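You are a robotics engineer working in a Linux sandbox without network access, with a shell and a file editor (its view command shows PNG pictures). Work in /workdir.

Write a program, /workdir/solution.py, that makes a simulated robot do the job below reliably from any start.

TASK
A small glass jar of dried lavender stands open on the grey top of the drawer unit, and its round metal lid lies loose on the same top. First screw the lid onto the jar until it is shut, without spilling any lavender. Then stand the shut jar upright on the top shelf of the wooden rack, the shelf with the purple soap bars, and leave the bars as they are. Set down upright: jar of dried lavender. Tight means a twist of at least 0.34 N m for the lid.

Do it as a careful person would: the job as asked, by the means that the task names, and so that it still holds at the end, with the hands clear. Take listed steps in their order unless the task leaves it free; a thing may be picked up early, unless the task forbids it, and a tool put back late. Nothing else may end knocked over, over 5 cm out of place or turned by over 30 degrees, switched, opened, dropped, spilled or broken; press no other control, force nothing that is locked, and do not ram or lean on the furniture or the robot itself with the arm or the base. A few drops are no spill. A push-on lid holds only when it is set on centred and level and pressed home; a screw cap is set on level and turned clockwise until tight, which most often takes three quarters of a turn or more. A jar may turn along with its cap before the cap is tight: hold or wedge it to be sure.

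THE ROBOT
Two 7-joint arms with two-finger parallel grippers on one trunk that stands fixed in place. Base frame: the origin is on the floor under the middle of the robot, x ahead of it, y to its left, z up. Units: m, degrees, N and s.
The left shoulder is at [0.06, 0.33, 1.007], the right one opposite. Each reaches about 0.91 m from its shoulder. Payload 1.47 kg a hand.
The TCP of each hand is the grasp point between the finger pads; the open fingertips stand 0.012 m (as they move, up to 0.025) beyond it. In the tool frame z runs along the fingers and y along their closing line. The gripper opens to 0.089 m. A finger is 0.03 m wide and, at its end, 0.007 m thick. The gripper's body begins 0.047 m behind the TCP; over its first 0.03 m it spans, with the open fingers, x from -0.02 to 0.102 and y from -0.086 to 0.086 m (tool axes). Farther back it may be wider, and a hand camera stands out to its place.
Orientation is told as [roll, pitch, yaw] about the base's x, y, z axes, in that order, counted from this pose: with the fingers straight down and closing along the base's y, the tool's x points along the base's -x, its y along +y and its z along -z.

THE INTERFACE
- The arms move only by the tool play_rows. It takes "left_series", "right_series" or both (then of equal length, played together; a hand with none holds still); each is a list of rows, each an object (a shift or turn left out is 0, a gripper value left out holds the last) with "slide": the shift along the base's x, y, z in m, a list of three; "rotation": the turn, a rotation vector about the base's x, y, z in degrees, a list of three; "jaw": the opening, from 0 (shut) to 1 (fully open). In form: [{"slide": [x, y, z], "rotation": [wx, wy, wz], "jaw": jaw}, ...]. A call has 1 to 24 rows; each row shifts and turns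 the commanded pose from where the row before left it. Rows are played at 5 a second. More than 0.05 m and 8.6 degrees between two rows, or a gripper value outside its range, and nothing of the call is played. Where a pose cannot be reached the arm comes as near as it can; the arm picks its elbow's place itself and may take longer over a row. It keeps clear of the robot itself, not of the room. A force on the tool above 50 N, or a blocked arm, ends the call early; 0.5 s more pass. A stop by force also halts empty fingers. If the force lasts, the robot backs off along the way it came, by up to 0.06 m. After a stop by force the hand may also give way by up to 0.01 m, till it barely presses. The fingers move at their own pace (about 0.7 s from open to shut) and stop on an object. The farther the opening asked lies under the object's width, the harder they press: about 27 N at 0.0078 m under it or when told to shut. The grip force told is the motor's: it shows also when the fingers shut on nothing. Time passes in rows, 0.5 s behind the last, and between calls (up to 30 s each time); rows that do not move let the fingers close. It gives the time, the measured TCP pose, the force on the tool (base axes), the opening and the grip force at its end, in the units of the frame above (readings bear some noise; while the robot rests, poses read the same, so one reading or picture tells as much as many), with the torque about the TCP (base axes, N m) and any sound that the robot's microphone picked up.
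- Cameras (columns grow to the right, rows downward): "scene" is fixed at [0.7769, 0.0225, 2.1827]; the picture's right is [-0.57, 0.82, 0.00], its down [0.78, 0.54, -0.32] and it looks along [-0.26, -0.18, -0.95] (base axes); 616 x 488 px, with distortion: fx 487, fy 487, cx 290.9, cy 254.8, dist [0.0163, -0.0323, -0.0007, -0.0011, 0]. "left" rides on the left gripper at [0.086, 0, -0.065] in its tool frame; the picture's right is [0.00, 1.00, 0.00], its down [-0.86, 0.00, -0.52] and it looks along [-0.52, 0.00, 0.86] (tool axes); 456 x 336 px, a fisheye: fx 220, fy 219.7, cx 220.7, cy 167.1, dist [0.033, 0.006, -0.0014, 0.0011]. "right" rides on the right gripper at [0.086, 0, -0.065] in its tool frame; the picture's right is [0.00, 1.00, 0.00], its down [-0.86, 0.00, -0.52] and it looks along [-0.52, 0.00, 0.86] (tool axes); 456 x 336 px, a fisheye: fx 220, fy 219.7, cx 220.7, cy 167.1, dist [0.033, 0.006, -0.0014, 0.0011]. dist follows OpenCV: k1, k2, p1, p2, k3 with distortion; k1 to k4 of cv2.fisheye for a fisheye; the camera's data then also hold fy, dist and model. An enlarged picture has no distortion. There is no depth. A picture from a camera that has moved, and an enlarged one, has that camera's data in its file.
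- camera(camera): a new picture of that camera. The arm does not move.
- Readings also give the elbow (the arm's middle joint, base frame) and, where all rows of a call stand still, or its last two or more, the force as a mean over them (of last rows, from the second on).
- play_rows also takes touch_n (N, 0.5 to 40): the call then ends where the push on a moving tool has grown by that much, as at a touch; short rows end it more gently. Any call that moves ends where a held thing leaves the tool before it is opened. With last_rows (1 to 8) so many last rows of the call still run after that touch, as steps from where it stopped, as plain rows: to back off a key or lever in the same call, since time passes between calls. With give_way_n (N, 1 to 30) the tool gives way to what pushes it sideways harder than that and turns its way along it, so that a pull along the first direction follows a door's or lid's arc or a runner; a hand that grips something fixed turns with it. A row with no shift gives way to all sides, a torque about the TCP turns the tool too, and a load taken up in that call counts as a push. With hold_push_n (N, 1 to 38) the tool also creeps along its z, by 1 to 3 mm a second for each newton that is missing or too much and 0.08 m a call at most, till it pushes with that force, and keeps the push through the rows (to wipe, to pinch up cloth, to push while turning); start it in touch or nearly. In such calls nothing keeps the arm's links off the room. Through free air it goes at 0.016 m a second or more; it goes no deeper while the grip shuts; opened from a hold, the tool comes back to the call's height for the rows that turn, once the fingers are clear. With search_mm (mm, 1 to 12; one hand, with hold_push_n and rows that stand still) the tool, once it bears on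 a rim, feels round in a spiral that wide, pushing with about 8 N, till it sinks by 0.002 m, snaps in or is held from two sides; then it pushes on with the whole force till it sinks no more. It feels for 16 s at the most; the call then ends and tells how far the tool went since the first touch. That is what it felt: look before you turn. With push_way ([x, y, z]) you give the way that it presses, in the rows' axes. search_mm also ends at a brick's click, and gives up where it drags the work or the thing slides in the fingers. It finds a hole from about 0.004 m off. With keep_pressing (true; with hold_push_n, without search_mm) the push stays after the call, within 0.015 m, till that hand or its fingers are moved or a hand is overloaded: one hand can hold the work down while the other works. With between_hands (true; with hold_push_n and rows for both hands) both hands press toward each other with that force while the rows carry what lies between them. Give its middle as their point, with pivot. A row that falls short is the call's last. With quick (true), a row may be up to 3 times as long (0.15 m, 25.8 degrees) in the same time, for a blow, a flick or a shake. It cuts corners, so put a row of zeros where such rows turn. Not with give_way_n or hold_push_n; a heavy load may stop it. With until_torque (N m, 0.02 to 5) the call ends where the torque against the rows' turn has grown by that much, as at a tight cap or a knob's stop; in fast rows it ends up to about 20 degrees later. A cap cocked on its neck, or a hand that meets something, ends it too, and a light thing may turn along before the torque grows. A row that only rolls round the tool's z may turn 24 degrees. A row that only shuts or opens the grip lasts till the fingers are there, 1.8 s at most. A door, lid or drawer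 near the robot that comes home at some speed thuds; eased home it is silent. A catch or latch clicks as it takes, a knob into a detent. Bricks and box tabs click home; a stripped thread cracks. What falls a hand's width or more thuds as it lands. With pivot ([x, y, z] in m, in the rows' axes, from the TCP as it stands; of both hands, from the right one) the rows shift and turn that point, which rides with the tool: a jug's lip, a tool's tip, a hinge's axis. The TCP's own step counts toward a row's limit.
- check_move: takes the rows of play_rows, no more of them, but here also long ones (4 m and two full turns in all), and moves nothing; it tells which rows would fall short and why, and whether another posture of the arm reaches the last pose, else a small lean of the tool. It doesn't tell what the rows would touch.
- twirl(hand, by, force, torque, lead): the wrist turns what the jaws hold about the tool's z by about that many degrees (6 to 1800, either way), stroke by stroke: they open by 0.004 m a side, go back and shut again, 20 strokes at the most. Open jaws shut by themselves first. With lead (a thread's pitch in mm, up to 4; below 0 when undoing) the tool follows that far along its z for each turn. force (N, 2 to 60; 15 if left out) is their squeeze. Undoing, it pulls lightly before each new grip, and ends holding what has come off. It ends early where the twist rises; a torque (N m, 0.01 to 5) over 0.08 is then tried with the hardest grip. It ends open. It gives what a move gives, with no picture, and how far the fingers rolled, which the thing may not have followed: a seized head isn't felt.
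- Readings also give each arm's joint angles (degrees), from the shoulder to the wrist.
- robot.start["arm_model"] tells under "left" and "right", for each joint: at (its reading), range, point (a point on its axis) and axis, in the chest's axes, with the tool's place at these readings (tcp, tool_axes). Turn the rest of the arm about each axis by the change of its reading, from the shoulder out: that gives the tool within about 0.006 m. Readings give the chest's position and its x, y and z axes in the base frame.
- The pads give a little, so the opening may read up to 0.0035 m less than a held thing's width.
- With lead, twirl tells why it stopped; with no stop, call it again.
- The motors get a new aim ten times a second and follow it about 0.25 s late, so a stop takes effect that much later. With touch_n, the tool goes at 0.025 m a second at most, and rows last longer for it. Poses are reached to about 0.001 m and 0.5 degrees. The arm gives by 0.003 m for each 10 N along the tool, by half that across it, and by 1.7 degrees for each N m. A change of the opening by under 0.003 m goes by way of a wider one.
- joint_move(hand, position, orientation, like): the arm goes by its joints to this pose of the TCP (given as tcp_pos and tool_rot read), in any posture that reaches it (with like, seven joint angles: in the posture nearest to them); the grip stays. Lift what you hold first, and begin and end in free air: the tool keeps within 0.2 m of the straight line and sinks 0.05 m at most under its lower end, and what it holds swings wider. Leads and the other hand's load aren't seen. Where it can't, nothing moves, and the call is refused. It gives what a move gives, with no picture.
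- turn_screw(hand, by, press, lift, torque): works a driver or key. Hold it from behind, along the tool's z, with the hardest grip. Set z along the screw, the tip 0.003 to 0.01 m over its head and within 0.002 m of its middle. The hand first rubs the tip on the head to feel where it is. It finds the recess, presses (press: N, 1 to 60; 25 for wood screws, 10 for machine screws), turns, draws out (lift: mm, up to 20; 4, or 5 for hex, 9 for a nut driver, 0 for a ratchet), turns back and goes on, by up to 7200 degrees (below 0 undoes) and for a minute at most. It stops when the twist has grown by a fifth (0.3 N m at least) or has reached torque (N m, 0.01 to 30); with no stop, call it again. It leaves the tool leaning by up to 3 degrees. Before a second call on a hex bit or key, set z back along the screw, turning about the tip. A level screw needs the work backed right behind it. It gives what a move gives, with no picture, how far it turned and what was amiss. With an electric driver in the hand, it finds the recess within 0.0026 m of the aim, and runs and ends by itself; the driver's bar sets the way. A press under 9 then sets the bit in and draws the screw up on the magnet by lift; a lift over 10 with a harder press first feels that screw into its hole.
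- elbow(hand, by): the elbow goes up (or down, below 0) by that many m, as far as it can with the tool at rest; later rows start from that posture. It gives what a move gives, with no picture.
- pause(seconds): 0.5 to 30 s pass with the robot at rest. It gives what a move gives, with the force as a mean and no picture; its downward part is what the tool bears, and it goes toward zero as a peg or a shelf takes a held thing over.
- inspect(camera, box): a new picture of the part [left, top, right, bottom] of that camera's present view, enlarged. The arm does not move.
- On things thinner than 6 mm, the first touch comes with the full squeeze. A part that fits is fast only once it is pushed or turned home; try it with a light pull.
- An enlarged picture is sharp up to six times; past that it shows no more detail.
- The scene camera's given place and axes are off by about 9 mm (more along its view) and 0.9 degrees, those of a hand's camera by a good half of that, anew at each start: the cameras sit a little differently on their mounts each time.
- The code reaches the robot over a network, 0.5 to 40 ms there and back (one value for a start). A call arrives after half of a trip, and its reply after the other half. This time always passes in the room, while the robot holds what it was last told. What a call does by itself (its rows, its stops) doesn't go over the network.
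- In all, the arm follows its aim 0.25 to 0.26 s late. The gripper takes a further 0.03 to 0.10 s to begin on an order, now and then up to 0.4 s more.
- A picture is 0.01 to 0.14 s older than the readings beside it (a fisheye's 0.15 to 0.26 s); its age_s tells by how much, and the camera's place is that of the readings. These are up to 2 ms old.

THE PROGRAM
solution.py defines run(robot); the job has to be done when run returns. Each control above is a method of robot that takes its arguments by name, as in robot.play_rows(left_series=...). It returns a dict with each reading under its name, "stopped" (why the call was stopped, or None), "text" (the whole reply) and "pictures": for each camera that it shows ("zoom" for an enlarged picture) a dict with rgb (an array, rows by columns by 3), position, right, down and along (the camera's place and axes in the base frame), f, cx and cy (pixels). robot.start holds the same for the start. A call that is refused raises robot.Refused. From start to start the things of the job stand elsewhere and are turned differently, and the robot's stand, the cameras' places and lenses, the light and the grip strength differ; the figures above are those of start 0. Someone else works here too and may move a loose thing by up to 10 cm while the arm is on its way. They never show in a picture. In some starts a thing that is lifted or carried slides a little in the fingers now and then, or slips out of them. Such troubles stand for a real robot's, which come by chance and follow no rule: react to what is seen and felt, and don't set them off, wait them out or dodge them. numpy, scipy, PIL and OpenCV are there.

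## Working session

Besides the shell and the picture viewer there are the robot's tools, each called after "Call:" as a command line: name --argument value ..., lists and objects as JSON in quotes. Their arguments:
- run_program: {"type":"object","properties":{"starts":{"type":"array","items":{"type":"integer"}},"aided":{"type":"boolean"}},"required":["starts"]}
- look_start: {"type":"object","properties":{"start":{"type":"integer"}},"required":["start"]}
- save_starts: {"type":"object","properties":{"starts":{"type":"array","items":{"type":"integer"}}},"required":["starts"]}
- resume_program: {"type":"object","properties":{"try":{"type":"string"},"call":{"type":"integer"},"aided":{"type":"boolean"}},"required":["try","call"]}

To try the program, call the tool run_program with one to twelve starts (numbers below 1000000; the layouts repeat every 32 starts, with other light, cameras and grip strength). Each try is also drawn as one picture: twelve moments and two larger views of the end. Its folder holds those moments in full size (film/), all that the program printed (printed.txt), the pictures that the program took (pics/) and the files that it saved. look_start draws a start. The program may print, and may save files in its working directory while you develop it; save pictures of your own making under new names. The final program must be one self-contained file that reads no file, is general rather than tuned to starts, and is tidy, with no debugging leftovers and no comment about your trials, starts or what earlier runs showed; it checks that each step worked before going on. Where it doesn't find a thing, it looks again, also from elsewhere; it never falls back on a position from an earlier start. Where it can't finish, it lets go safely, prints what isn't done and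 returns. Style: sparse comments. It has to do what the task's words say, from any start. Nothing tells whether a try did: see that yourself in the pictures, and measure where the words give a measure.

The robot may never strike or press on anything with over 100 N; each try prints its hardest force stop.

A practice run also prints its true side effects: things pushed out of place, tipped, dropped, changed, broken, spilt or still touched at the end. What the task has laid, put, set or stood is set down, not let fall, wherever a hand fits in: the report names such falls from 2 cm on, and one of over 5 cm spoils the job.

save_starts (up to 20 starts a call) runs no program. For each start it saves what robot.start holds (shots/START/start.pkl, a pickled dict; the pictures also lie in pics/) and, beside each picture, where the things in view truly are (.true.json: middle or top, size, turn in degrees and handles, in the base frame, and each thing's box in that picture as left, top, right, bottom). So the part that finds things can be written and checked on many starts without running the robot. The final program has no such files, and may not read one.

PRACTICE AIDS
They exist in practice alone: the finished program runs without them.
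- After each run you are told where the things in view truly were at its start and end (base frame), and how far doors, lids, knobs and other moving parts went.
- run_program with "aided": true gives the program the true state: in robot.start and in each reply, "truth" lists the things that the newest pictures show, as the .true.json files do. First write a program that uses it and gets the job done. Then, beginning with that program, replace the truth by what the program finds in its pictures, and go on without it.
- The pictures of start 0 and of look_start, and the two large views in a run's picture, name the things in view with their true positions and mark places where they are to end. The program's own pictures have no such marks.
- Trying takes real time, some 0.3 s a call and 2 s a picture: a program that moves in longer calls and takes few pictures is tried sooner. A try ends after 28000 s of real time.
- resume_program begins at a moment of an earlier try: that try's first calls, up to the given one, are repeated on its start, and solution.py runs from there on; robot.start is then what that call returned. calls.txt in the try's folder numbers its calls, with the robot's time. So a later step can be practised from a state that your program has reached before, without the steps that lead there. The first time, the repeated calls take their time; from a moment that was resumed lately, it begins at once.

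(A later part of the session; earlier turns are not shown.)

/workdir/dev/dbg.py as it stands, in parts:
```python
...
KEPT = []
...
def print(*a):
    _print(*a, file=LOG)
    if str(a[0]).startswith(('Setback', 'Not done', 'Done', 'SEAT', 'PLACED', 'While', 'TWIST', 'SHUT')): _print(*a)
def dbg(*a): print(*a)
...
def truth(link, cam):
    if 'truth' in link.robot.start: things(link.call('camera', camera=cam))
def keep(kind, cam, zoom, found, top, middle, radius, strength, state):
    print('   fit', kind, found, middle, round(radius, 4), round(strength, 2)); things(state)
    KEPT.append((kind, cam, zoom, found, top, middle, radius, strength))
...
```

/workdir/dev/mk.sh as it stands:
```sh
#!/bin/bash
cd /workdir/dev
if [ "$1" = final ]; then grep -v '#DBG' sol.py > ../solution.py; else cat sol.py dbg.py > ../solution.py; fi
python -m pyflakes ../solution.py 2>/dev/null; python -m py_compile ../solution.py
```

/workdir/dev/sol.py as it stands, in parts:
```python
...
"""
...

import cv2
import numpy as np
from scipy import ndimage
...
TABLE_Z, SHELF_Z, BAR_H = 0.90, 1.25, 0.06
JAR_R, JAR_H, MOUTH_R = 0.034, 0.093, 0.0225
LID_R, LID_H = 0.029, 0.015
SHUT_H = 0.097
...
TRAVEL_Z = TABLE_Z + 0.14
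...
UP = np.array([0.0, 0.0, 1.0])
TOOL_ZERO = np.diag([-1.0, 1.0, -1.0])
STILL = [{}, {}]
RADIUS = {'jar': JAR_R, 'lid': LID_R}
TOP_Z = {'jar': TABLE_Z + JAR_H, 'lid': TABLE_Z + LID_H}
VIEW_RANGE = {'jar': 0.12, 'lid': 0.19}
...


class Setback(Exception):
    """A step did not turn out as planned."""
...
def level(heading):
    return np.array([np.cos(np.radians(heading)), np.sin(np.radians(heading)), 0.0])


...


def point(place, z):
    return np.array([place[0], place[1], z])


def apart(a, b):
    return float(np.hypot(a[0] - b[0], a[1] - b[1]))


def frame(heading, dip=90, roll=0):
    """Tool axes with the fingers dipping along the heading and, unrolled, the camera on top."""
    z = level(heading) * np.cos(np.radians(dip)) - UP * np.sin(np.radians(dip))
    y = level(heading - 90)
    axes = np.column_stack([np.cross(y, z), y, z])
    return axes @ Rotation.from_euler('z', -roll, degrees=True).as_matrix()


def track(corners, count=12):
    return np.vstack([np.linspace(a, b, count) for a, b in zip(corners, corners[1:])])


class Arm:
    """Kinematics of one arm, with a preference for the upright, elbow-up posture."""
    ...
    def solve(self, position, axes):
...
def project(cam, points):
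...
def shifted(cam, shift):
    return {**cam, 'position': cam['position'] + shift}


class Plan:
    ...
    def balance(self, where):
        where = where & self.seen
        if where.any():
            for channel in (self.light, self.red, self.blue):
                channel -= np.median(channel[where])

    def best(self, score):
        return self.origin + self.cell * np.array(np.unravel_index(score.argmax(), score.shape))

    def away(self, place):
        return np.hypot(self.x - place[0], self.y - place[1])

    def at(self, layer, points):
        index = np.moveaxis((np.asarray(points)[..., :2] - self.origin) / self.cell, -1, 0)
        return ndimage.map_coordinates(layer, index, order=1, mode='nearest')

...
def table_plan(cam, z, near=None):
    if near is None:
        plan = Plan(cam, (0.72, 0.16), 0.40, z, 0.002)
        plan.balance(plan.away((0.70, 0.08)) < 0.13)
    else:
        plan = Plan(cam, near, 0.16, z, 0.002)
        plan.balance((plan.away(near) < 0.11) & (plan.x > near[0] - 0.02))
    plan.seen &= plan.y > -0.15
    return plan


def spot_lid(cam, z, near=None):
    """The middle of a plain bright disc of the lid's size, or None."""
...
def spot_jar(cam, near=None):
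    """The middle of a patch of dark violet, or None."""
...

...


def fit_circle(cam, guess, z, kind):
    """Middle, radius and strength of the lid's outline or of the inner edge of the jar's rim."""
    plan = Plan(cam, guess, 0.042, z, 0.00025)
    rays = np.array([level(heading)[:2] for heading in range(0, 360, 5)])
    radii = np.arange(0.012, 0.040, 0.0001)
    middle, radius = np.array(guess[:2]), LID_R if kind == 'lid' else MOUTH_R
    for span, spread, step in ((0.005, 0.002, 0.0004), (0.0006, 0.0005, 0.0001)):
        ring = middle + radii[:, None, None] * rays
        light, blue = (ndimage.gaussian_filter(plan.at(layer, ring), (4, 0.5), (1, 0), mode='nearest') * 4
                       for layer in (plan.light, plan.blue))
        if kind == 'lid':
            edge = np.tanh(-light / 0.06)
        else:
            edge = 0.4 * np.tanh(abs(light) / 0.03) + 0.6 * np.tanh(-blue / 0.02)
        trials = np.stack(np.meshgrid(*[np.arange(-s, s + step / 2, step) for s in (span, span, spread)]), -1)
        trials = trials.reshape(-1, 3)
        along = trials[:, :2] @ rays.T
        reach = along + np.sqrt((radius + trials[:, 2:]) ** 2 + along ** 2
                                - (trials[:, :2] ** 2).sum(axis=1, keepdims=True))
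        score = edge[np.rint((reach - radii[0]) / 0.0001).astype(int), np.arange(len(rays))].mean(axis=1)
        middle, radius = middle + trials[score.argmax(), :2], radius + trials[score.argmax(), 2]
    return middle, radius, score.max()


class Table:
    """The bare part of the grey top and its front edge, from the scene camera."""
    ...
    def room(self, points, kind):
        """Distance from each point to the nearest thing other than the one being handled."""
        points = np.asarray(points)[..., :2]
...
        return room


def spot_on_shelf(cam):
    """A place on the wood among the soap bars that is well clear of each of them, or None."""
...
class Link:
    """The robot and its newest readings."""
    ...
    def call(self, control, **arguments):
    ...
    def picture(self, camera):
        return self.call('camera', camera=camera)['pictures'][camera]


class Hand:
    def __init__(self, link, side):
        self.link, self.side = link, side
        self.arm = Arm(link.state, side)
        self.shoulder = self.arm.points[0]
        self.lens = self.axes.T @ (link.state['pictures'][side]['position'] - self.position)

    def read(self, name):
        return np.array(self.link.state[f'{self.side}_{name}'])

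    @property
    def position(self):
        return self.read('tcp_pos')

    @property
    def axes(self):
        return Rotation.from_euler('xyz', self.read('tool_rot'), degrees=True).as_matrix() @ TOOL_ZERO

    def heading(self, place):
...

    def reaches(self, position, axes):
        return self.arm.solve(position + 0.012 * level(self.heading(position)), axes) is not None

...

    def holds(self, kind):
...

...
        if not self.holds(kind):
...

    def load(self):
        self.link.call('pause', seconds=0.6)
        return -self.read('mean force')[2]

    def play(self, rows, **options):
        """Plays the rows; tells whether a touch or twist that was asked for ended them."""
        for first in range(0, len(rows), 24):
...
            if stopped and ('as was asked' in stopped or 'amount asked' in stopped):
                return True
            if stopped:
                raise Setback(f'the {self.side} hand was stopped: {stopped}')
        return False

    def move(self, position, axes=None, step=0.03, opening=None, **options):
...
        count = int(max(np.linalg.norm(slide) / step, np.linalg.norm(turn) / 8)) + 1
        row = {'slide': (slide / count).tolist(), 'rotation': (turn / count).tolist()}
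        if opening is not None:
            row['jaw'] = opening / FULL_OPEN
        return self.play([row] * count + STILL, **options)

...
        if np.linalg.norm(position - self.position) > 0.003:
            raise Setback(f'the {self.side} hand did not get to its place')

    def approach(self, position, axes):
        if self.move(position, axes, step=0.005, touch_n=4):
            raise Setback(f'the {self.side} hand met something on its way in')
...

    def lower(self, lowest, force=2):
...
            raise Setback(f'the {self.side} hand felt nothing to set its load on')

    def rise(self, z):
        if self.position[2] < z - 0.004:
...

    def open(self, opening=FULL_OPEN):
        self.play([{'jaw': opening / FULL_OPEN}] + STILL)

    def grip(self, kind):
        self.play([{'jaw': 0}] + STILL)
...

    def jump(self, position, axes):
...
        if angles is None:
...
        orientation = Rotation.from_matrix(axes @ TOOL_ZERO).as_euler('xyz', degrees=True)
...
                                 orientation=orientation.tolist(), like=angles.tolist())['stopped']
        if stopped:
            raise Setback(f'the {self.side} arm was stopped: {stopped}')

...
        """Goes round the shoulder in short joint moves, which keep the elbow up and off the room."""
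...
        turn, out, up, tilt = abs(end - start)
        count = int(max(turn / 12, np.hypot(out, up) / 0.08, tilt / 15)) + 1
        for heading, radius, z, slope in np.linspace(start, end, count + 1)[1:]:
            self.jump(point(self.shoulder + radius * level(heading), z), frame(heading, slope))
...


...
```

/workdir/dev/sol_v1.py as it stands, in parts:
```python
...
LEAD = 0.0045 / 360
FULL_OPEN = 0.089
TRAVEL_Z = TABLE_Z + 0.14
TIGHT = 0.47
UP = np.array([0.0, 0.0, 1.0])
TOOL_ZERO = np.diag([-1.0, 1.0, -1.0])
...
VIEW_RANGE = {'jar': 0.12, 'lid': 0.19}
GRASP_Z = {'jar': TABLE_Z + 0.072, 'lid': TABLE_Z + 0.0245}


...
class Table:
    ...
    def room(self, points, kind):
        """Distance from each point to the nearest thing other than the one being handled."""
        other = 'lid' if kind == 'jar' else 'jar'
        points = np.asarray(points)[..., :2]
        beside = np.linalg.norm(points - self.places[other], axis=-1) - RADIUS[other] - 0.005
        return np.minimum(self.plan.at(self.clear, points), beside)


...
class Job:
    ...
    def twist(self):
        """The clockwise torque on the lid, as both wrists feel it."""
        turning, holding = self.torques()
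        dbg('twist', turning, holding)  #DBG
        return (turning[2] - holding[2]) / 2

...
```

View /workdir/runs/018_start9/film.png

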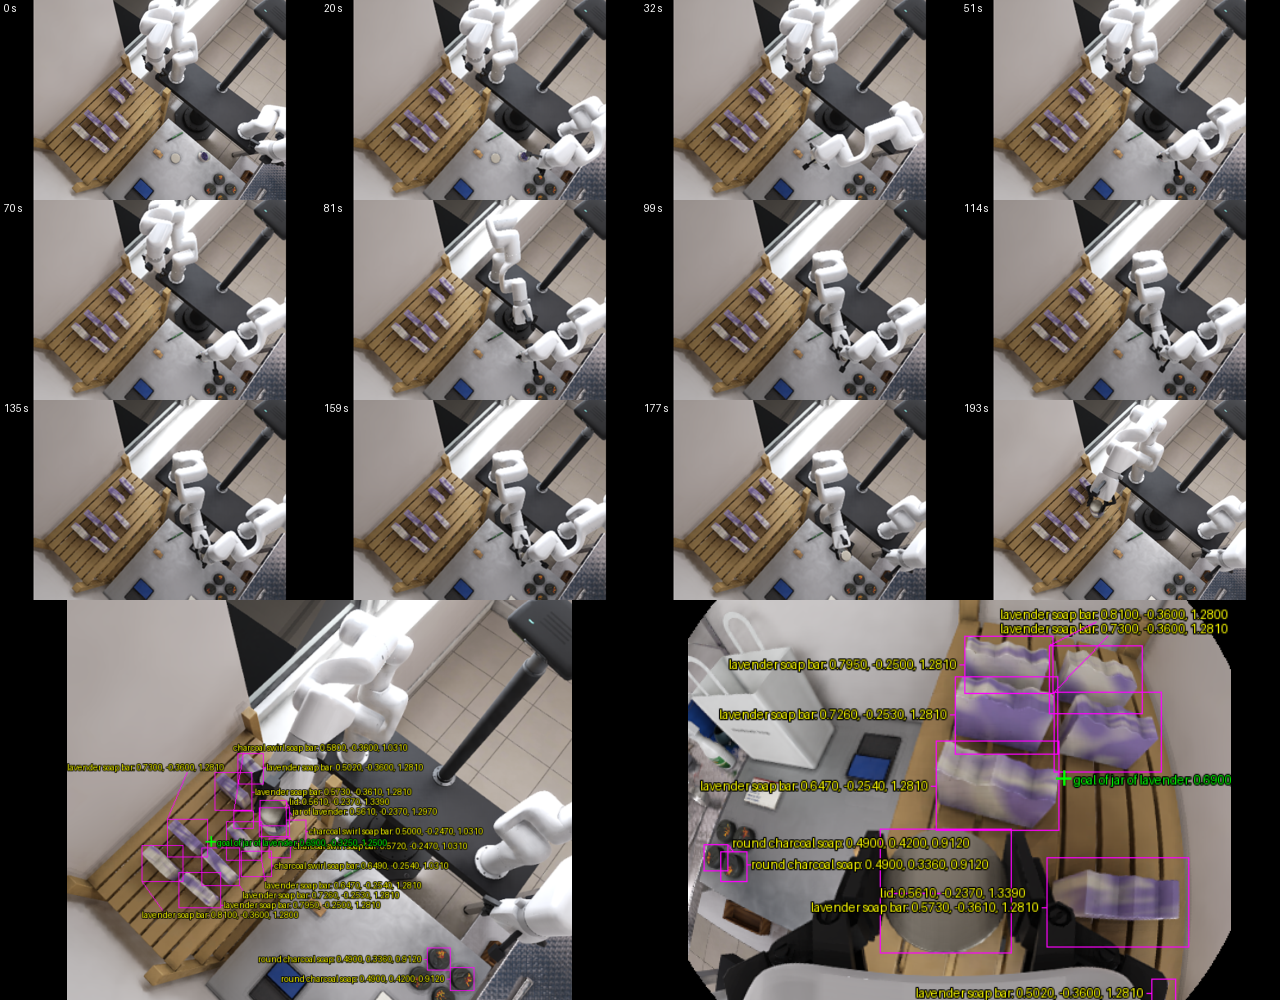

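```bash
cd /workdir/dev; cp sol.py sol_v1.py; python - <<'EOF'
s=open('sol.py').read()
def rep(a,b):
    global s
    assert s.count(a)==1,(s.count(a),a)
    s=s.replace(a,b)
rep("SHUT_H = 0.097\nLEAD = 0.0045 / 360\n","SHUT_H = 0.097\n")
rep("TIGHT = 0.47\n","TWIST_AIM, TWIST_ENOUGH = 0.47, 0.39\nCARRY_DIP, CARRY_H = 35, 0.064\n")
rep("""        plan.balance(plan.away((0.70, 0.08)) < 0.13)
""","""        plan.balance(plan.away((0.70, 0.08)) < 0.13)
""")
rep("""        other = 'lid' if kind == 'jar' else 'jar'
        points = np.asarray(points)[..., :2]
        beside = np.linalg.norm(points - self.places[other], axis=-1) - RADIUS[other] - 0.005
        return np.minimum(self.plan.at(self.clear, points), beside)
""","""        points = np.asarray(points)[..., :2]
        room = self.plan.at(self.clear, points)
        for other in self.places.keys() - {kind}:
            room = np.minimum(room, np.linalg.norm(points - self.places[other], axis=-1) - RADIUS[other] - 0.005)
        return room
""")
rep("""def fit_circle(cam, guess, z, kind):""","""def spot(kind, cam, top, near=None):
    return spot_lid(cam, top, near) if kind == 'lid' else spot_jar(cam, near)


def fit_circle(cam, guess, z, kind):""")
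a=s.index("class Hand:"); 
s=s[:a]+'''class Hand:
    def __init__(self, link, side):
        self.link, self.side = link, side
        self.arm = Arm(link.state, side)
        self.shoulder = self.arm.points[0]
        self.lens = self.axes.T @ (link.state['pictures'][side]['position'] - self.position)

    def read(self, name):
        return np.array(self.link.state[f'{self.side}_{name}'])

    @property
    def position(self):
        return self.read('tcp_pos')

    @property
    def axes(self):
        return Rotation.from_euler('xyz', self.read('tool_rot'), degrees=True).as_matrix() @ TOOL_ZERO

    def heading(self, place):
        return bearing(np.subtract(place[:2], self.shoulder[:2]))

    def reaches(self, position, axes):
        return self.arm.solve(position + 0.012 * level(self.heading(position)), axes) is not None

    def full(self):
        return self.read('grip_force') > 5 and self.read('grip_width') > 0.008

    def holds(self, kind):
        return self.full() and abs(self.read('grip_width') - 2 * RADIUS[kind] + 0.001) < 0.003

    def check(self, kind):
        if not self.holds(kind):
            raise Setback(f'the {self.side} hand has no good hold of the {kind}')

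    def load(self):
        self.link.call('pause', seconds=0.6)
        return -self.read('mean force')[2]

    def play(self, rows, **options):
        """Plays the rows; tells whether a touch or twist that was asked for ended them."""
        for first in range(0, len(rows), 24):
            series = {f'{self.side}_series': rows[first:first + 24]}
            stopped = self.link.call('play_rows', **series, **options)['stopped']
            if stopped and ('as was asked' in stopped or 'amount asked' in stopped):
                return True
            if stopped:
                raise Setback(f'the {self.side} hand was stopped: {stopped}')
        return False

    def move(self, position, axes=None, step=0.03, opening=None, **options):
        slide, turn = position - self.position, np.zeros(3)
        if axes is not None:
            turn = Rotation.from_matrix(axes @ self.axes.T).as_rotvec(degrees=True)
        count = int(max(np.linalg.norm(slide) / step, np.linalg.norm(turn) / 8)) + 1
        row = {'slide': (slide / count).tolist(), 'rotation': (turn / count).tolist()}
        if opening is not None:
            row['jaw'] = opening / FULL_OPEN
        return self.play([row] * count + STILL, **options)

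    def settle(self, position):
        for _ in range(2):
            if np.linalg.norm(position - self.position) > 0.0009:
                self.move(position)
        if np.linalg.norm(position - self.position) > 0.003:
            raise Setback(f'the {self.side} hand did not get to its place')

    def approach(self, position, axes):
        if self.move(position, axes, step=0.005, touch_n=4):
            raise Setback(f'the {self.side} hand met something on its way in')
        self.settle(position)

    def lower(self, lowest, force=2):
        if not self.move(point(self.position, lowest), step=0.003, touch_n=force):
            raise Setback(f'the {self.side} hand felt nothing to set its load on')

    def rise(self, z):
        if self.position[2] < z - 0.004:
            self.move(point(self.position, z), step=0.015)

    def open(self, opening=FULL_OPEN):
        self.play([{'jaw': opening / FULL_OPEN}] + STILL)

    def grip(self, kind):
        self.play([{'jaw': 0}] + STILL)
        self.check(kind)

    def jump(self, position, axes):
        angles = self.arm.solve(position, axes)
        if angles is None:
            raise Setback(f'a pose is out of reach for the {self.side} arm')
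        orientation = Rotation.from_matrix(axes @ TOOL_ZERO).as_euler('xyz', degrees=True)
        stopped = self.link.call('joint_move', hand=self.side, position=position.tolist(),
                                 orientation=orientation.tolist(), like=angles.tolist())['stopped']
        if stopped:
            raise Setback(f'the {self.side} arm was stopped: {stopped}')

    def swing(self, position, dip, carrying=None):
        """Goes round the shoulder in short joint moves, which keep the elbow up and off the room."""
        present = np.degrees(np.arcsin(np.clip(-self.axes[2, 2], -1, 1)))
        start, end = (np.array([self.heading(place), apart(place, self.shoulder), place[2], slope])
                      for place, slope in ((self.position, present), (position, dip)))
        turn, out, up, tilt = abs(end - start)
        count = int(max(turn / 12, np.hypot(out, up) / 0.08, tilt / 15)) + 1
        for heading, radius, z, slope in np.linspace(start, end, count + 1)[1:]:
            self.jump(point(self.shoulder + radius * level(heading), z), frame(heading, slope))
            if carrying:
                self.check(carrying)


# The job

class Job:
    def __init__(self, robot):
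        self.link = Link(robot)
        self.left, self.right = Hand(self.link, 'left'), Hand(self.link, 'right')
        self.lens_error = {'jar': np.zeros(3), 'lid': np.zeros(3)}
        self.scene_error = np.zeros(3)
        self.places = {}
        self.table = self.shelf_place = self.lid_radius = None
        self.left_ready = self.right_ready = False
        self.capped = self.tight = self.shelved = False
        self.turned = 0

    # Resting places

    def park_left(self):
        left = self.left
        home = point(left.shoulder + 0.3 * level(0), TABLE_Z + 0.31)
        if not self.left_ready:
            left.jump(home, frame(-90))
            left.jump(home, frame(0))
            self.left_ready = True
        elif np.linalg.norm(left.position - home) > 0.01:
            left.rise(TRAVEL_Z + 0.03)
            left.move(home, frame(0))

    def right_home(self, radius, z):
        return point(self.right.shoulder + radius * level(43), z)

    def ready_right(self):
        if not self.right_ready:
            self.right.move(self.right_home(0.37, TABLE_Z + 0.3))
            self.right.jump(self.right_home(0.37, TABLE_Z + 0.25), frame(43))
            self.right_ready = True

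    def park_right(self):
        right, home = self.right, self.right_home(0.32, TABLE_Z + 0.27)
        if not self.right_ready or apart(right.position, home) < 0.06:
            return
        right.move(right.position - 0.08 * right.axes[:, 2] + 0.02 * UP, step=0.01)
        if right.position[2] > SHELF_Z:
            right.swing(self.right_home(0.45, right.position[2]), CARRY_DIP)
        elif right.position[2] < TABLE_Z + 0.17:
            right.swing(point(right.position - 0.04 * right.axes[:, 2], TABLE_Z + 0.19), CARRY_DIP)
        right.swing(home, 90)

    # Looking

    def scene(self):
        self.park_left()
        return shifted(self.link.picture('scene'), self.scene_error)

    def overviews(self, scene):
        yield scene
        yield self.scene()
        for place in ((0.48, 0.2), (0.5, 0.03), (0.66, 0.12)):
            self.left.rise(TRAVEL_Z + 0.06)
            self.left.move(point(place, TABLE_Z + 0.27), frame(self.left.heading(place), 60))
            yield self.link.picture('left')

    def view_pose(self, kind, target, roll, wide):
        """A pose that has the target ahead of the left camera, as steeply as the arm allows."""
        ahead = self.left.lens + self.lens_error[kind] + ([-0.08, 0, 0.22] if wide else [-0.01, 0, VIEW_RANGE[kind]])
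        for dip in range(70 if wide else 90, 40, -10):
            axes = frame(self.left.heading(target), dip, 0 if wide else roll)
            if self.left.reaches(target - axes @ ahead, axes):
                return target - axes @ ahead, axes
        raise Setback(f'the {kind} is too far off to be looked at')

    def sight(self, kind, guess, top=None, roll=0, wide=False):
        """Brings the left camera over the thing and returns the middle and radius of its top."""
        top = top or TOP_Z[kind]
        for _ in range(5):
            self.left.rise(TRAVEL_Z)
            self.left.move(*self.view_pose(kind, point(guess, top), roll, wide))
            correction = self.left.axes @ self.lens_error[kind]
            cam = shifted(self.link.picture('left'), correction)
            found = spot(kind, cam, top, guess)
            if found is None:
                KEPT.append((kind, cam, cam, guess, top, guess, 0, 0))  #DBG
                if wide:
                    break
                wide = True
                continue
            centred = not wide and apart(found, guess) < 0.009
            guess, wide = found, False
            if centred:
                pixel, half = project(cam, point(found, top))[0], cam['f'] * 0.042 / VIEW_RANGE[kind]
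                box = np.clip([pixel - half, pixel + half], 0, cam['rgb'].shape[1::-1]).astype(int)
                zoom = self.link.call('inspect', camera='left', box=box.ravel().tolist())['pictures']['zoom']
                middle, radius, strength = fit_circle(shifted(zoom, correction), found, top, kind)
                keep(kind, cam, shifted(zoom, correction), found, top, middle, radius, strength, self.link.state)  #DBG
                if strength > 0.35:
                    return middle, radius
        raise Setback(f'the {kind} was not found by the hand camera')

    def locate(self, kind, scene, top=None):
        for cam in self.overviews(scene):
            guess = spot(kind, cam, top or TOP_Z[kind])
            if guess is not None:
                with suppress(Setback):
                    return self.sight(kind, guess, top, wide=True)
        raise Setback(f'the {kind} was not found')

    def calibrate(self, kind, guess):
        """Finds the thing, and how the left camera sits on its mount, from three rolled views."""
        rows, seen = [], []
        for roll in (-45, 45, 0):
            guess, radius = self.sight(kind, guess, roll=roll)
            axes = self.left.axes
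            effect = axes[:2, :2] - np.outer(axes[:2, 2], axes[2, :2]) / axes[2, 2]
            rows.append(np.hstack([np.eye(2), -effect]))
            seen.append(guess)
        rows, seen = np.vstack(rows), np.hstack(seen)
        solution = np.linalg.lstsq(rows, seen, rcond=None)[0]
        dbg('calibrate', solution * 1000, (rows @ solution - seen) * 1000)  #DBG
        if abs(rows @ solution - seen).max() > 0.001:
            raise Setback(f'the {kind} did not stay put while it was measured')
        self.lens_error[kind] = self.lens_error[kind] + point(solution[2:], 0)
        return solution[:2], radius

    def lid_height(self, radius):
        """How far a lid is above the height it was looked for at, from how large it looks."""
        return VIEW_RANGE['lid'] * (1 - self.lid_radius / radius)

    def find_things(self):
        scene = self.scene()
        if self.capped:
            with suppress(Setback):
                jar, radius = self.locate('lid', scene, TABLE_Z + SHUT_H)
                if abs(self.lid_height(radius)) < 0.012:
                    return {'jar': jar}
        lid, radius = self.locate('lid', scene)
        if self.lid_radius is None:
            lid, self.lid_radius = self.calibrate('lid', lid)
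            self.lens_error['jar'] = 0.85 * self.lens_error['lid']
        jar, _ = self.locate('jar', scene)
        self.capped, self.tight, self.turned = False, False, 0
        return {'lid': lid, 'jar': jar}

    def survey(self):
        """Measures jar and lid, then lines the scene camera up with them and maps top and shelf."""
        self.places = self.find_things()
        cam = self.scene()
        if self.capped:
            seen = {'jar': spot_lid(cam, TABLE_Z + SHUT_H)}
        else:
            seen = {'lid': spot_lid(cam, TOP_Z['lid']), 'jar': spot_jar(cam)}
        errors = [self.places[kind] - place for kind, place in seen.items() if place is not None]
        dbg('scene errors', errors)  #DBG
        if errors and apart(errors[0], errors[-1]) > 0.02:
            raise Setback('something was moved while it was measured')
        if errors and (self.table is None or len(errors) == 2):
            self.scene_error = self.scene_error + point(errors[0], 0)
            cam = shifted(cam, point(errors[0], 0))
        self.table = Table(cam, self.places)
        dbg('edge', self.table.edge)  #DBG
        self.look_at_shelf(cam)
        if self.shelf_place is None:
            self.look_at_shelf_closely()

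    def look_at_shelf(self, scene):
        nearer = (SHELF_Z - TABLE_Z) / (scene['position'][2] - TABLE_Z)
        place = spot_on_shelf(shifted(scene, -0.6 * nearer * self.scene_error))
        dbg('shelf place', place)  #DBG
        if place is not None:
            self.shelf_place = place

    def look_at_shelf_closely(self):
        self.ready_right()
        lookout = point((self.table.edge + 0.06, self.right.shoulder[1] + 0.07), SHELF_Z + 0.17)
        self.right.swing(self.right_home(0.42, lookout[2]), CARRY_DIP)
        self.right.swing(lookout, CARRY_DIP)
        self.shelf_place = spot_on_shelf(self.link.picture('right'))
        dbg('shelf place close', self.shelf_place)  #DBG
        self.park_right()
        if self.shelf_place is None:
            raise Setback('no free place was seen on the top shelf')

    # Fetching

    def grasp_axes(self, kind, dips):
        """The reachable grasp with the most room round fingers, knuckles and camera."""
        place = self.places[kind]
        outline = np.array([[0, 0.045, 0], [0, -0.045, 0], [0, 0.075, -0.05], [0, -0.075, -0.05],
                            [0.06, 0, -0.06], [0.1, 0.02, -0.06], [0.1, -0.02, -0.06]])
        options = []
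        for dip in dips:
            limit = 90 if dip == 90 else 45
            for turn in range(-limit, limit + 1, 15):
                axes = frame(self.left.heading(place) + turn, dip)
                room = np.minimum(self.table.room(point(place, 0) + outline @ axes.T, kind), 0.03)
                merit = room @ [3, 3, 1, 1, 0.5, 0.5, 0.5] - 1e-4 * abs(turn) - 8e-4 * (90 - dip)
                options.append((merit, axes))
        for _, axes in sorted(options, key=lambda option: -option[0]):
            if self.left.reaches(point(place, TRAVEL_Z), axes):
                return axes
        return None

    def take(self, kind, axes):
        """Grips the thing from above and returns where its middle lies from the TCP."""
        place, left = self.places[kind], self.left
        if kind == 'lid':
            grasp = point(place, TABLE_Z + 0.003 + 0.015 * axes[2, 0]) - FINGERTIP * axes[:, 2]
        else:
            grasp = point(place, TABLE_Z + 0.07)
        left.rise(TRAVEL_Z)
        left.move(point(grasp, TRAVEL_Z), axes, opening=OPENING[kind])
        left.settle(point(grasp, TRAVEL_Z))
        left.approach(grasp, axes)
        left.grip(kind)
        offset = point(place - left.position[:2], 0)
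        return offset - axes[:, 1] * (offset @ axes[:, 1])

    def work_place(self):
        """Near the front edge, where the right wrist can hang below the top while it holds the jar."""
        jar, edge = self.places['jar'], self.table.edge
        options = [np.array([edge + 0.053, y]) for y in np.arange(0.08, 0.25, 0.01)]
        if 0.043 < jar[0] - edge < 0.063 and 0.07 < jar[1] < 0.25:
            options.append(jar)

        def merit(place):
            lane = track([place, place - 0.06 * level(self.right.heading(place))[:2]])
            room = min(self.table.room(lane, 'jar').min(), 0.08)
            return room - 0.02 * apart(place, jar) + 0.005 * (place is jar)
        return max(options, key=merit)

    def lid_place(self):
        """A bare place that the left hand reaches with its fingers straight down."""
        plan = self.table.plan
        room = self.table.room(np.stack([plan.x, plan.y], -1), 'lid')
        score = np.minimum(room, 0.09) - 0.05 * plan.away(self.places['lid'])
        score[(plan.away(self.left.shoulder) > 0.635) | (plan.x < self.table.edge + 0.04)] = -1
        return plan.best(score)

    def route(self, kind, goal):
        """A corner to go by on the way to the goal, and whether that way is clear."""
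        start, shoulder = self.places[kind], self.left.shoulder
        steps = np.arange(-0.12, 0.13, 0.02)
        corners = [(start + goal) / 2 + (x, y) for x in steps for y in steps]
        corners = [corner for corner in corners if corner[0] >= min(start[0], goal[0])
                   and apart(corner, shoulder) <= max(apart(start, shoulder), apart(goal, shoulder))]

        def room(corner):
            return np.minimum(self.table.room(track([start, corner, goal]), kind), RADIUS[kind] + 0.015)
        corner = max([goal, *corners], key=lambda c: room(c).min() + room(c).mean()
                     - 0.02 * (apart(start, c) + apart(c, goal)))
        along = room(corner)
        return corner, along.min() > min(along[0], along[-1], RADIUS[kind]) - 0.002

    def shift(self, kind, goal):
        """Moves the thing to the goal, low enough that nothing would spill if it slipped."""
        left, axes = self.left, self.grasp_axes(kind, (90, 80, 70, 60))
        if axes is None:
            raise Setback(f'the {kind} is out of reach')
        corner, clear = self.route(kind, goal)
        dbg('shift', kind, self.places[kind], corner, goal, clear, axes[:, 2], axes[:, 0])  #DBG
        offset = self.take(kind, axes)
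        rest = left.position[2]
        height = rest + (0.008 if clear else 0.035)
        left.move(point(left.position, height), step=0.005)
        for place in (corner, goal):
            left.check(kind)
            left.move(point(place, height) - offset, axes, step=0.012)
        left.check(kind)
        left.lower(rest - 0.008)
        left.open(OPENING[kind])
        left.rise(TRAVEL_Z)
        self.places[kind] = goal

    def arrange(self):
        """Gets the jar to where the right hand can hold it, and the lid within upright reach."""
        goal = self.work_place()
        if goal is not self.places['jar']:
            self.shift('jar', goal)
        if self.capped:
            self.places['jar'], _ = self.sight('lid', goal, TABLE_Z + SHUT_H)
        else:
            self.places['jar'], _ = self.calibrate('jar', goal)
        if apart(self.places['jar'], goal) > 0.01:
            raise Setback('the jar is not at the work place')
        if not self.capped and self.grasp_axes('lid', (90,)) is None:
            self.shift('lid', self.lid_place())

    # Shutting

    def set_lid(self):
        left, expected = self.left, self.places['jar']
        self.places['lid'], _ = self.sight('lid', self.places['lid'])
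        axes = self.grasp_axes('lid', (90,))
        if axes is None:
            raise Setback('the lid is out of upright reach')
        offset = axes.T @ self.take('lid', axes)
        rim_z = left.position[2] + JAR_H
        left.rise(TRAVEL_Z)
        left.check('lid')
        self.places['jar'], _ = self.sight('jar', expected)
        if apart(self.places['jar'], expected) > 0.01:
            raise Setback('the jar has been moved')
        axes = frame(self.right.heading(expected))
        over = point(self.places['jar'], rim_z) - axes @ offset
        for z in (TRAVEL_Z, rim_z + 0.012, rim_z + 0.007):
            left.move(point(over, z), axes)
        truth(self.link, 'left')  #DBG
        self.seat(rim_z)
        self.capped = True
        self.places['jar'] = (left.position + axes @ offset)[:2]
        del self.places['lid']
        truth(self.link, 'left')  #DBG

    def seat(self, rim_z):
        """Feels the lid over the neck; it is on when the jar's weight hangs from it."""
        left = self.left
        for attempt in range(6):
            left.check('lid')
            left.lower(rim_z - 0.02)
            dbg('SEAT', attempt, round((left.position[2] - rim_z) * 1000, 1))  #DBG
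            if left.position[2] > rim_z - 0.005:
                left.play(STILL * 2, hold_push_n=2.5)
            if left.position[2] > rim_z - 0.005:
                about_x, about_y, _ = self.torques()[0]
                toward = level(bearing([-about_y, about_x]))
                dbg('toward', toward, about_x, about_y)  #DBG
                left.play([{'slide': (0.0003 * toward).tolist()}] * 10 + STILL, hold_push_n=2.5)
                left.move(left.position + 0.002 * UP)
                left.lower(rim_z - 0.02)
                dbg('SEAT slid', round((left.position[2] - rim_z) * 1000, 1))  #DBG
            left.move(left.position + 0.006 * UP, step=0.002)
            if left.load() > JAR_WEIGHT / 2:
                left.lower(rim_z - 0.02)
                return
        raise Setback('the lid did not sit down on the neck')

    def torques(self):
        readings = []
        for _ in range(4):
            self.link.call('pause', seconds=0.5)
            readings.append([self.left.read('ft_torque'), self.right.read('ft_torque')])
        return np.mean(readings, axis=0)

    def hold_jar(self):
        right, jar = self.right, self.places['jar']
        heading = right.heading(jar)
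        axes = frame(heading, 8)
        grasp, along = point(jar, TABLE_Z + 0.045) - 0.005 * level(heading), axes[:, 2]
        self.ready_right()
        right.swing(grasp - 0.13 * along + 0.13 * UP, 30)
        right.swing(grasp - 0.09 * along + 0.02 * UP, 8)
        right.move(grasp - 0.06 * along, axes, opening=FULL_OPEN)
        right.settle(grasp - 0.06 * along)
        right.approach(grasp, axes)
        right.grip('jar')
        truth(self.link, 'left')  #DBG

    def regrip_lid(self):
        left, jar = self.left, self.places['jar']
        grasp, axes = point(jar, TABLE_Z + SHUT_H + 0.006), frame(self.right.heading(jar) + 50)
        left.open(0.072)
        if apart(left.position, jar) > 0.005:
            left.move(point(jar, TRAVEL_Z), axes)
            left.approach(grasp, axes)
        else:
            left.move(grasp, axes)
            left.settle(grasp)
        left.grip('lid')

    def run_down(self):
        """Turns the lid stroke by stroke, clear of the right hand, until it begins to bind."""
        left, end = self.left, self.right.heading(self.places['jar']) - 50
        for stroke in range(9):
            if stroke or not left.holds('lid'):
                self.regrip_lid()
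            begin = bearing(left.axes[:, 0])
            rows = [{'rotation': [0, 0, -5]}] * round((begin - end) / 5)
            snug = left.play(rows, until_torque=0.18, hold_push_n=3)
            self.turned += begin - bearing(left.axes[:, 0])
            dbg('turned', self.turned, snug)  #DBG
            self.right.check('jar')
            if snug and self.turned > 120:
                return
        raise Setback('the lid does not run down its thread')

    def tighten(self):
        """Turns on in small steps until both wrists feel enough twist."""
        for _ in range(3):
            self.regrip_lid()
            most = 0
            for _ in range(14):
                self.left.play([{'rotation': [0, 0, -1.5]}] * 2)
                turning, holding = self.torques()
                most = max(most, (turning[2] - holding[2]) / 2)
                dbg('twist', turning, holding)  #DBG
                if most > TWIST_AIM:
                    break
            if most > TWIST_ENOUGH:
                dbg('TWIST', round(most, 2), round(self.turned))  #DBG
                return
        raise Setback('the lid did not get tight')

    def screw(self):
        self.run_down()
        self.tighten()
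        self.left.open(OPENING['lid'])
        self.places['jar'], radius = self.sight('lid', self.places['jar'], TABLE_Z + SHUT_H)
        dbg('SHUT', round(1000 * self.lid_height(radius), 1))  #DBG
        if self.lid_height(radius) > 0.006:
            raise Setback('the lid stands too high on the jar')
        self.tight = True

    # Shelving

    def shelve(self):
        right, jar = self.right, self.places['jar']
        self.look_at_shelf(self.scene())
        place, short = self.shelf_place, 0.003
        grasp = point(jar, TABLE_Z + CARRY_H) - short * level(right.heading(jar))
        over = point(place, SHELF_Z + CARRY_H + 0.05) - short * level(right.heading(place))
        dip = CARRY_DIP
        while dip > 26 and not right.reaches(over, frame(right.heading(place), dip)):
            dip -= 3
        right.open()
        right.move(grasp, frame(right.heading(jar), dip), step=0.005)
        right.settle(grasp)
        right.grip('jar')
        right.move(grasp + 0.1 * UP, step=0.008)
        right.check('jar')
        truth(self.link, 'right')  #DBG
        right.swing(point((jar[0], place[1] + 0.26), over[2]), dip, carrying='jar')
        right.swing(over, dip)
        truth(self.link, 'right')  #DBG
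        if not right.full():
            raise Setback('the jar slipped from the right hand')
        right.lower(SHELF_Z + CARRY_H - 0.015, force=4)
        dbg('PLACED', round(right.position[2] - SHELF_Z - CARRY_H, 4), dip)  #DBG
        right.open(0.084)
        self.shelved = True
        right.move(right.position - 0.08 * right.axes[:, 2] + 0.03 * UP, step=0.01)
        KEPT.append(('shelf', self.link.picture('right'), self.link.picture('scene'), place, SHELF_Z + SHUT_H, place, 0, 0))  #DBG

    # Setbacks

    def free_left(self):
        left = self.left
        if left.holds('lid') and not self.capped:
            left.rise(TRAVEL_Z)
            self.capped = left.load() > JAR_WEIGHT / 2
            if not self.capped:
                left.move(point(self.lid_place(), TRAVEL_Z), step=0.02)
        if left.full() and not self.right.full():
            with suppress(Setback):
                left.lower(TABLE_Z + 0.018)
        left.open()
        self.park_left()

    def free_right(self):
        right = self.right
        if right.full() and right.position[2] > TABLE_Z + CARRY_H + 0.004:
            jar = self.places['jar']
            if right.position[2] > SHELF_Z:
                right.swing(point((jar[0], self.shelf_place[1] + 0.26), SHELF_Z + CARRY_H + 0.05), CARRY_DIP - 6)
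            if apart(right.position, jar) > 0.01:
                right.swing(point(jar, TABLE_Z + CARRY_H + 0.1), CARRY_DIP)
            with suppress(Setback):
                right.lower(TABLE_Z + 0.05, force=3)
        if self.right_ready:
            right.open()
            self.park_right()

    def let_go(self):
        for free in (self.free_left, self.free_right):
            try:
                free()
            except Setback as setback:
                print(f'While letting go: {setback}.')

    def attempt(self):
        self.survey()
        self.arrange()
        if not self.capped:
            self.set_lid()
        self.hold_jar()
        if not self.tight:
            self.screw()
        self.shelve()


def run(robot):
    job = Job(robot)
    for _ in range(6):
        try:
            job.attempt()
            print('Done.')
            break
        except Setback as setback:
            print(f'Setback: {setback}.')
            job.let_go()
    else:
        print('Not done.')
    pickle.dump(KEPT, open('looks.pkl', 'wb'))  #DBG
'''
rep("import cv2\n","from contextlib import suppress\n\nimport cv2\n")
rep("GRASP_Z = {'jar': TABLE_Z + 0.072, 'lid': TABLE_Z + 0.0245}\n","OPENING = {'jar': FULL_OPEN, 'lid': 0.079}\n")
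rep("FULL_OPEN = 0.089\n","JAR_WEIGHT = 1.7\nFULL_OPEN, FINGERTIP = 0.089, 0.022\n")
rep("def point(place, z):","def bearing(vector):\n    return float(np.degrees(np.arctan2(vector[1], vector[0])))\n\n\ndef point(place, z):")
open('sol.py','w').write(s)
d=open('dbg.py').read()
d=d.replace("('setback', 'Not done', 'DONE', 'Done', 'SEAT', 'PLACED', 'Trying')","('Setback', 'Not done', 'Done', 'SEAT', 'PLACED', 'While', 'TWIST', 'SHUT')")
open('dbg.py','w').write(d)
EOF
./mk.sh
```

```text
(no output)
```

Call:
run_program --starts '[9,0,5]' --aided true

```text
start 9: the program ran to its end; ended at 182 s after 136 calls; force stops 0; side effects: none; picture: runs/020_start9/film.png
truly, at the start (base frame, m): jar of lavender middle [0.451, 0.181, 0.946], turned 88.0 degrees; top shelf of the curing rack top [0.69, -0.325, 1.25], turned -90.0 degrees; lavender soap bar middle [0.502, -0.36, 1.281], turned -95.0 degrees; lavender soap bar middle [0.573, -0.361, 1.281], turned -90.0 degrees; charcoal swirl soap bar middle [0.506, -0.358, 1.031], turned -91.0 degrees; charcoal swirl soap bar middle [0.5, -0.247, 1.031], turned -92.0 degrees; charcoal swirl soap bar middle [0.58, -0.36, 1.031], turned -85.0 degrees; charcoal swirl soap bar middle [0.572, -0.247, 1.031], turned -84.0 degrees; lavender soap bar middle [0.647, -0.254, 1.281], turned -95.0 degrees; round charcoal soap middle [0.49, 0.336, 0.912], turned -20.0 degrees; round charcoal soap middle [0.49, 0.42, 0.912], turned -90.0 degrees; charcoal swirl soap bar middle [0.649, -0.254, 1.031], turned -87.0 degrees; round charcoal soap middle [0.57, 0.328, 0.912], turned 120.0 degrees; lavender soap bar middle [0.73, -0.36, 1.281], turned -90.0 degrees; round charcoal soap middle [0.57, 0.412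, 0.912], turned 50.0 degrees; lavender soap bar middle [0.726, -0.253, 1.281], turned -93.0 degrees
truly, at the end (base frame, m): jar of lavender middle [0.558, -0.235, 1.296], turned 55.0 degrees; top shelf of the curing rack top [0.69, -0.325, 1.25], turned -90.0 degrees; lid middle [0.558, -0.235, 1.339], turned 40.0 degrees; lavender soap bar middle [0.502, -0.36, 1.281], turned -95.0 degrees; lavender soap bar middle [0.573, -0.361, 1.281], turned -90.0 degrees; lavender soap bar middle [0.647, -0.254, 1.281], turned -95.0 degrees; lavender soap bar middle [0.726, -0.253, 1.281], turned -93.0 degrees; lavender soap bar middle [0.73, -0.36, 1.281], turned -90.0 degrees; lavender soap bar middle [0.795, -0.25, 1.281], turned -88.0 degrees; round charcoal soap middle [0.49, 0.336, 0.912], turned -20.0 degrees; round charcoal soap middle [0.49, 0.42, 0.912], turned -90.0 degrees; lavender soap bar middle [0.81, -0.36, 1.28], turned -90.0 degrees; charcoal swirl soap bar middle [0.5, -0.247, 1.031], turned -92.0 degrees; round charcoal soap middle [0.57, 0.328, 0.912], turned 120.0 degrees; charcoal swirl soap bar middle [0.572, -0.247, 1.031], turned -84.0 degrees; round charcoal soap middle [0.57, 0.412, 0.912], turned 50.0 degrees
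truly, parts that move: top base unit drawer slides from 0 (shut) to 475 (open) mm: 0 at the start, 0 to 0 on the way, 0 at the end; second base unit drawer slides from 0 (shut) to 475 (open) mm: 0 at the start, 0 to 0 on the way, 0 at the end
SEAT 0 -8.8
TWIST 0.53 248
SHUT -2.0
PLACED 0.0029 35
Done.

start 0: the program ran to its end; ended at 237 s after 169 calls; force stops 0; side effects: none; picture: runs/020_start0/film.png
truly, at the start (base frame, m): jar of lavender middle [0.732, 0.11, 0.946], turned -56.0 degrees; top shelf of the curing rack top [0.69, -0.325, 1.25], turned -90.0 degrees; lavender soap bar middle [0.502, -0.36, 1.281], turned -95.0 degrees; lavender soap bar middle [0.573, -0.361, 1.281], turned -90.0 degrees; charcoal swirl soap bar middle [0.506, -0.358, 1.031], turned -91.0 degrees; charcoal swirl soap bar middle [0.5, -0.247, 1.031], turned -92.0 degrees; charcoal swirl soap bar middle [0.58, -0.36, 1.031], turned -85.0 degrees; charcoal swirl soap bar middle [0.572, -0.247, 1.031], turned -84.0 degrees; lavender soap bar middle [0.647, -0.254, 1.281], turned -95.0 degrees; round charcoal soap middle [0.49, 0.35, 0.912], turned -90.0 degrees; round charcoal soap middle [0.49, 0.266, 0.912], turned -20.0 degrees; charcoal swirl soap bar middle [0.649, -0.254, 1.031], turned -87.0 degrees; round charcoal soap middle [0.57, 0.342, 0.912], turned 50.0 degrees; round charcoal soap middle [0.57, 0.258, 0.912], turned 120.0 degrees; lavender soap bar middle [0.73, -0.36, 1.281], turned -90.0 degrees; lavender soap bar middle [0.726, -0.253, 1.281], turned -93.0 degrees
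truly, at the end (base frame, m): jar of lavender middle [0.559, -0.232, 1.296], turned -94.0 degrees; top shelf of the curing rack top [0.69, -0.325, 1.25], turned -90.0 degrees; lid middle [0.559, -0.232, 1.339], turned 23.0 degrees; lavender soap bar middle [0.502, -0.36, 1.281], turned -95.0 degrees; lavender soap bar middle [0.573, -0.361, 1.281], turned -90.0 degrees; lavender soap bar middle [0.647, -0.254, 1.281], turned -95.0 degrees; lavender soap bar middle [0.726, -0.253, 1.281], turned -93.0 degrees; lavender soap bar middle [0.73, -0.36, 1.281], turned -90.0 degrees; lavender soap bar middle [0.795, -0.25, 1.281], turned -88.0 degrees; round charcoal soap middle [0.49, 0.35, 0.912], turned -90.0 degrees; round charcoal soap middle [0.49, 0.266, 0.912], turned -20.0 degrees; lavender soap bar middle [0.81, -0.36, 1.28], turned -90.0 degrees; charcoal swirl soap bar middle [0.5, -0.247, 1.031], turned -92.0 degrees; round charcoal soap middle [0.57, 0.342, 0.912], turned 50.0 degrees; round charcoal soap middle [0.57, 0.258, 0.912], turned 120.0 degrees; charcoal swirl soap bar middle [0.572, -0.247, 1.031], turned -84.0 degrees
truly, parts that move: top base unit drawer slides from 0 (shut) to 475 (open) mm: 0 at the start, 0 to 0 on the way, 0 at the end; second base unit drawer slides from 0 (shut) to 475 (open) mm: 0 at the start, 0 to 0 on the way, 0 at the end
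SEAT 0 -0.3
SEAT slid -0.3
SEAT 1 -0.5
SEAT slid -8.7
TWIST 0.54 248
SHUT -1.3
PLACED 0.0004 35
Done.

start 5: the program ran to its end; ended at 237 s after 168 calls; force stops 0; side effects: none; picture: runs/020_start5/film.png
truly, at the start (base frame, m): jar of lavender middle [0.626, 0.233, 0.946], turned -91.0 degrees; top shelf of the curing rack top [0.89, -0.325, 1.25], turned -90.0 degrees; lavender soap bar middle [0.702, -0.36, 1.281], turned -95.0 degrees; charcoal swirl soap bar middle [0.706, -0.358, 1.031], turned -91.0 degrees; charcoal swirl soap bar middle [0.7, -0.247, 1.031], turned -92.0 degrees
truly, at the end (base frame, m): jar of lavender middle [0.752, -0.236, 1.296], turned -128.0 degrees; top shelf of the curing rack top [0.89, -0.325, 1.25], turned -90.0 degrees; lid middle [0.752, -0.236, 1.339], turned 53.0 degrees; lavender soap bar middle [0.702, -0.36, 1.281], turned -95.0 degrees; lavender soap bar middle [0.773, -0.361, 1.281], turned -90.0 degrees; lavender soap bar middle [0.847, -0.254, 1.281], turned -95.0 degrees; lavender soap bar middle [0.926, -0.253, 1.281], turned -93.0 degrees; lavender soap bar middle [0.93, -0.36, 1.281], turned -90.0 degrees; lavender soap bar middle [0.995, -0.25, 1.281], turned -88.0 degrees; charcoal swirl soap bar middle [0.7, -0.247, 1.031], turned -92.0 degrees; lavender soap bar middle [1.01, -0.36, 1.28], turned -90.0 degrees; charcoal swirl soap bar middle [0.772, -0.247, 1.031], turned -84.0 degrees; charcoal swirl soap bar middle [0.706, -0.358, 1.031], turned -91.0 degrees; charcoal swirl soap bar middle [0.78, -0.36, 1.031], turned -85.0 degrees; charcoal swirl soap bar middle [0.849, -0.254, 1.031], turned -87.0 degrees; charcoal swirl soap bar middle [0.93, -0.245, 1.031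], turned -90.0 degrees
truly, parts that move: top base unit drawer slides from 0 (shut) to 475 (open) mm: 0 at the start, 0 to 0 on the way, 0 at the end; second base unit drawer slides from 0 (shut) to 475 (open) mm: 0 at the start, 0 to 0 on the way, 0 at the end
SEAT 0 -8.7
TWIST 0.54 249
SHUT -4.0
PLACED -0.0001 35
Done.
```

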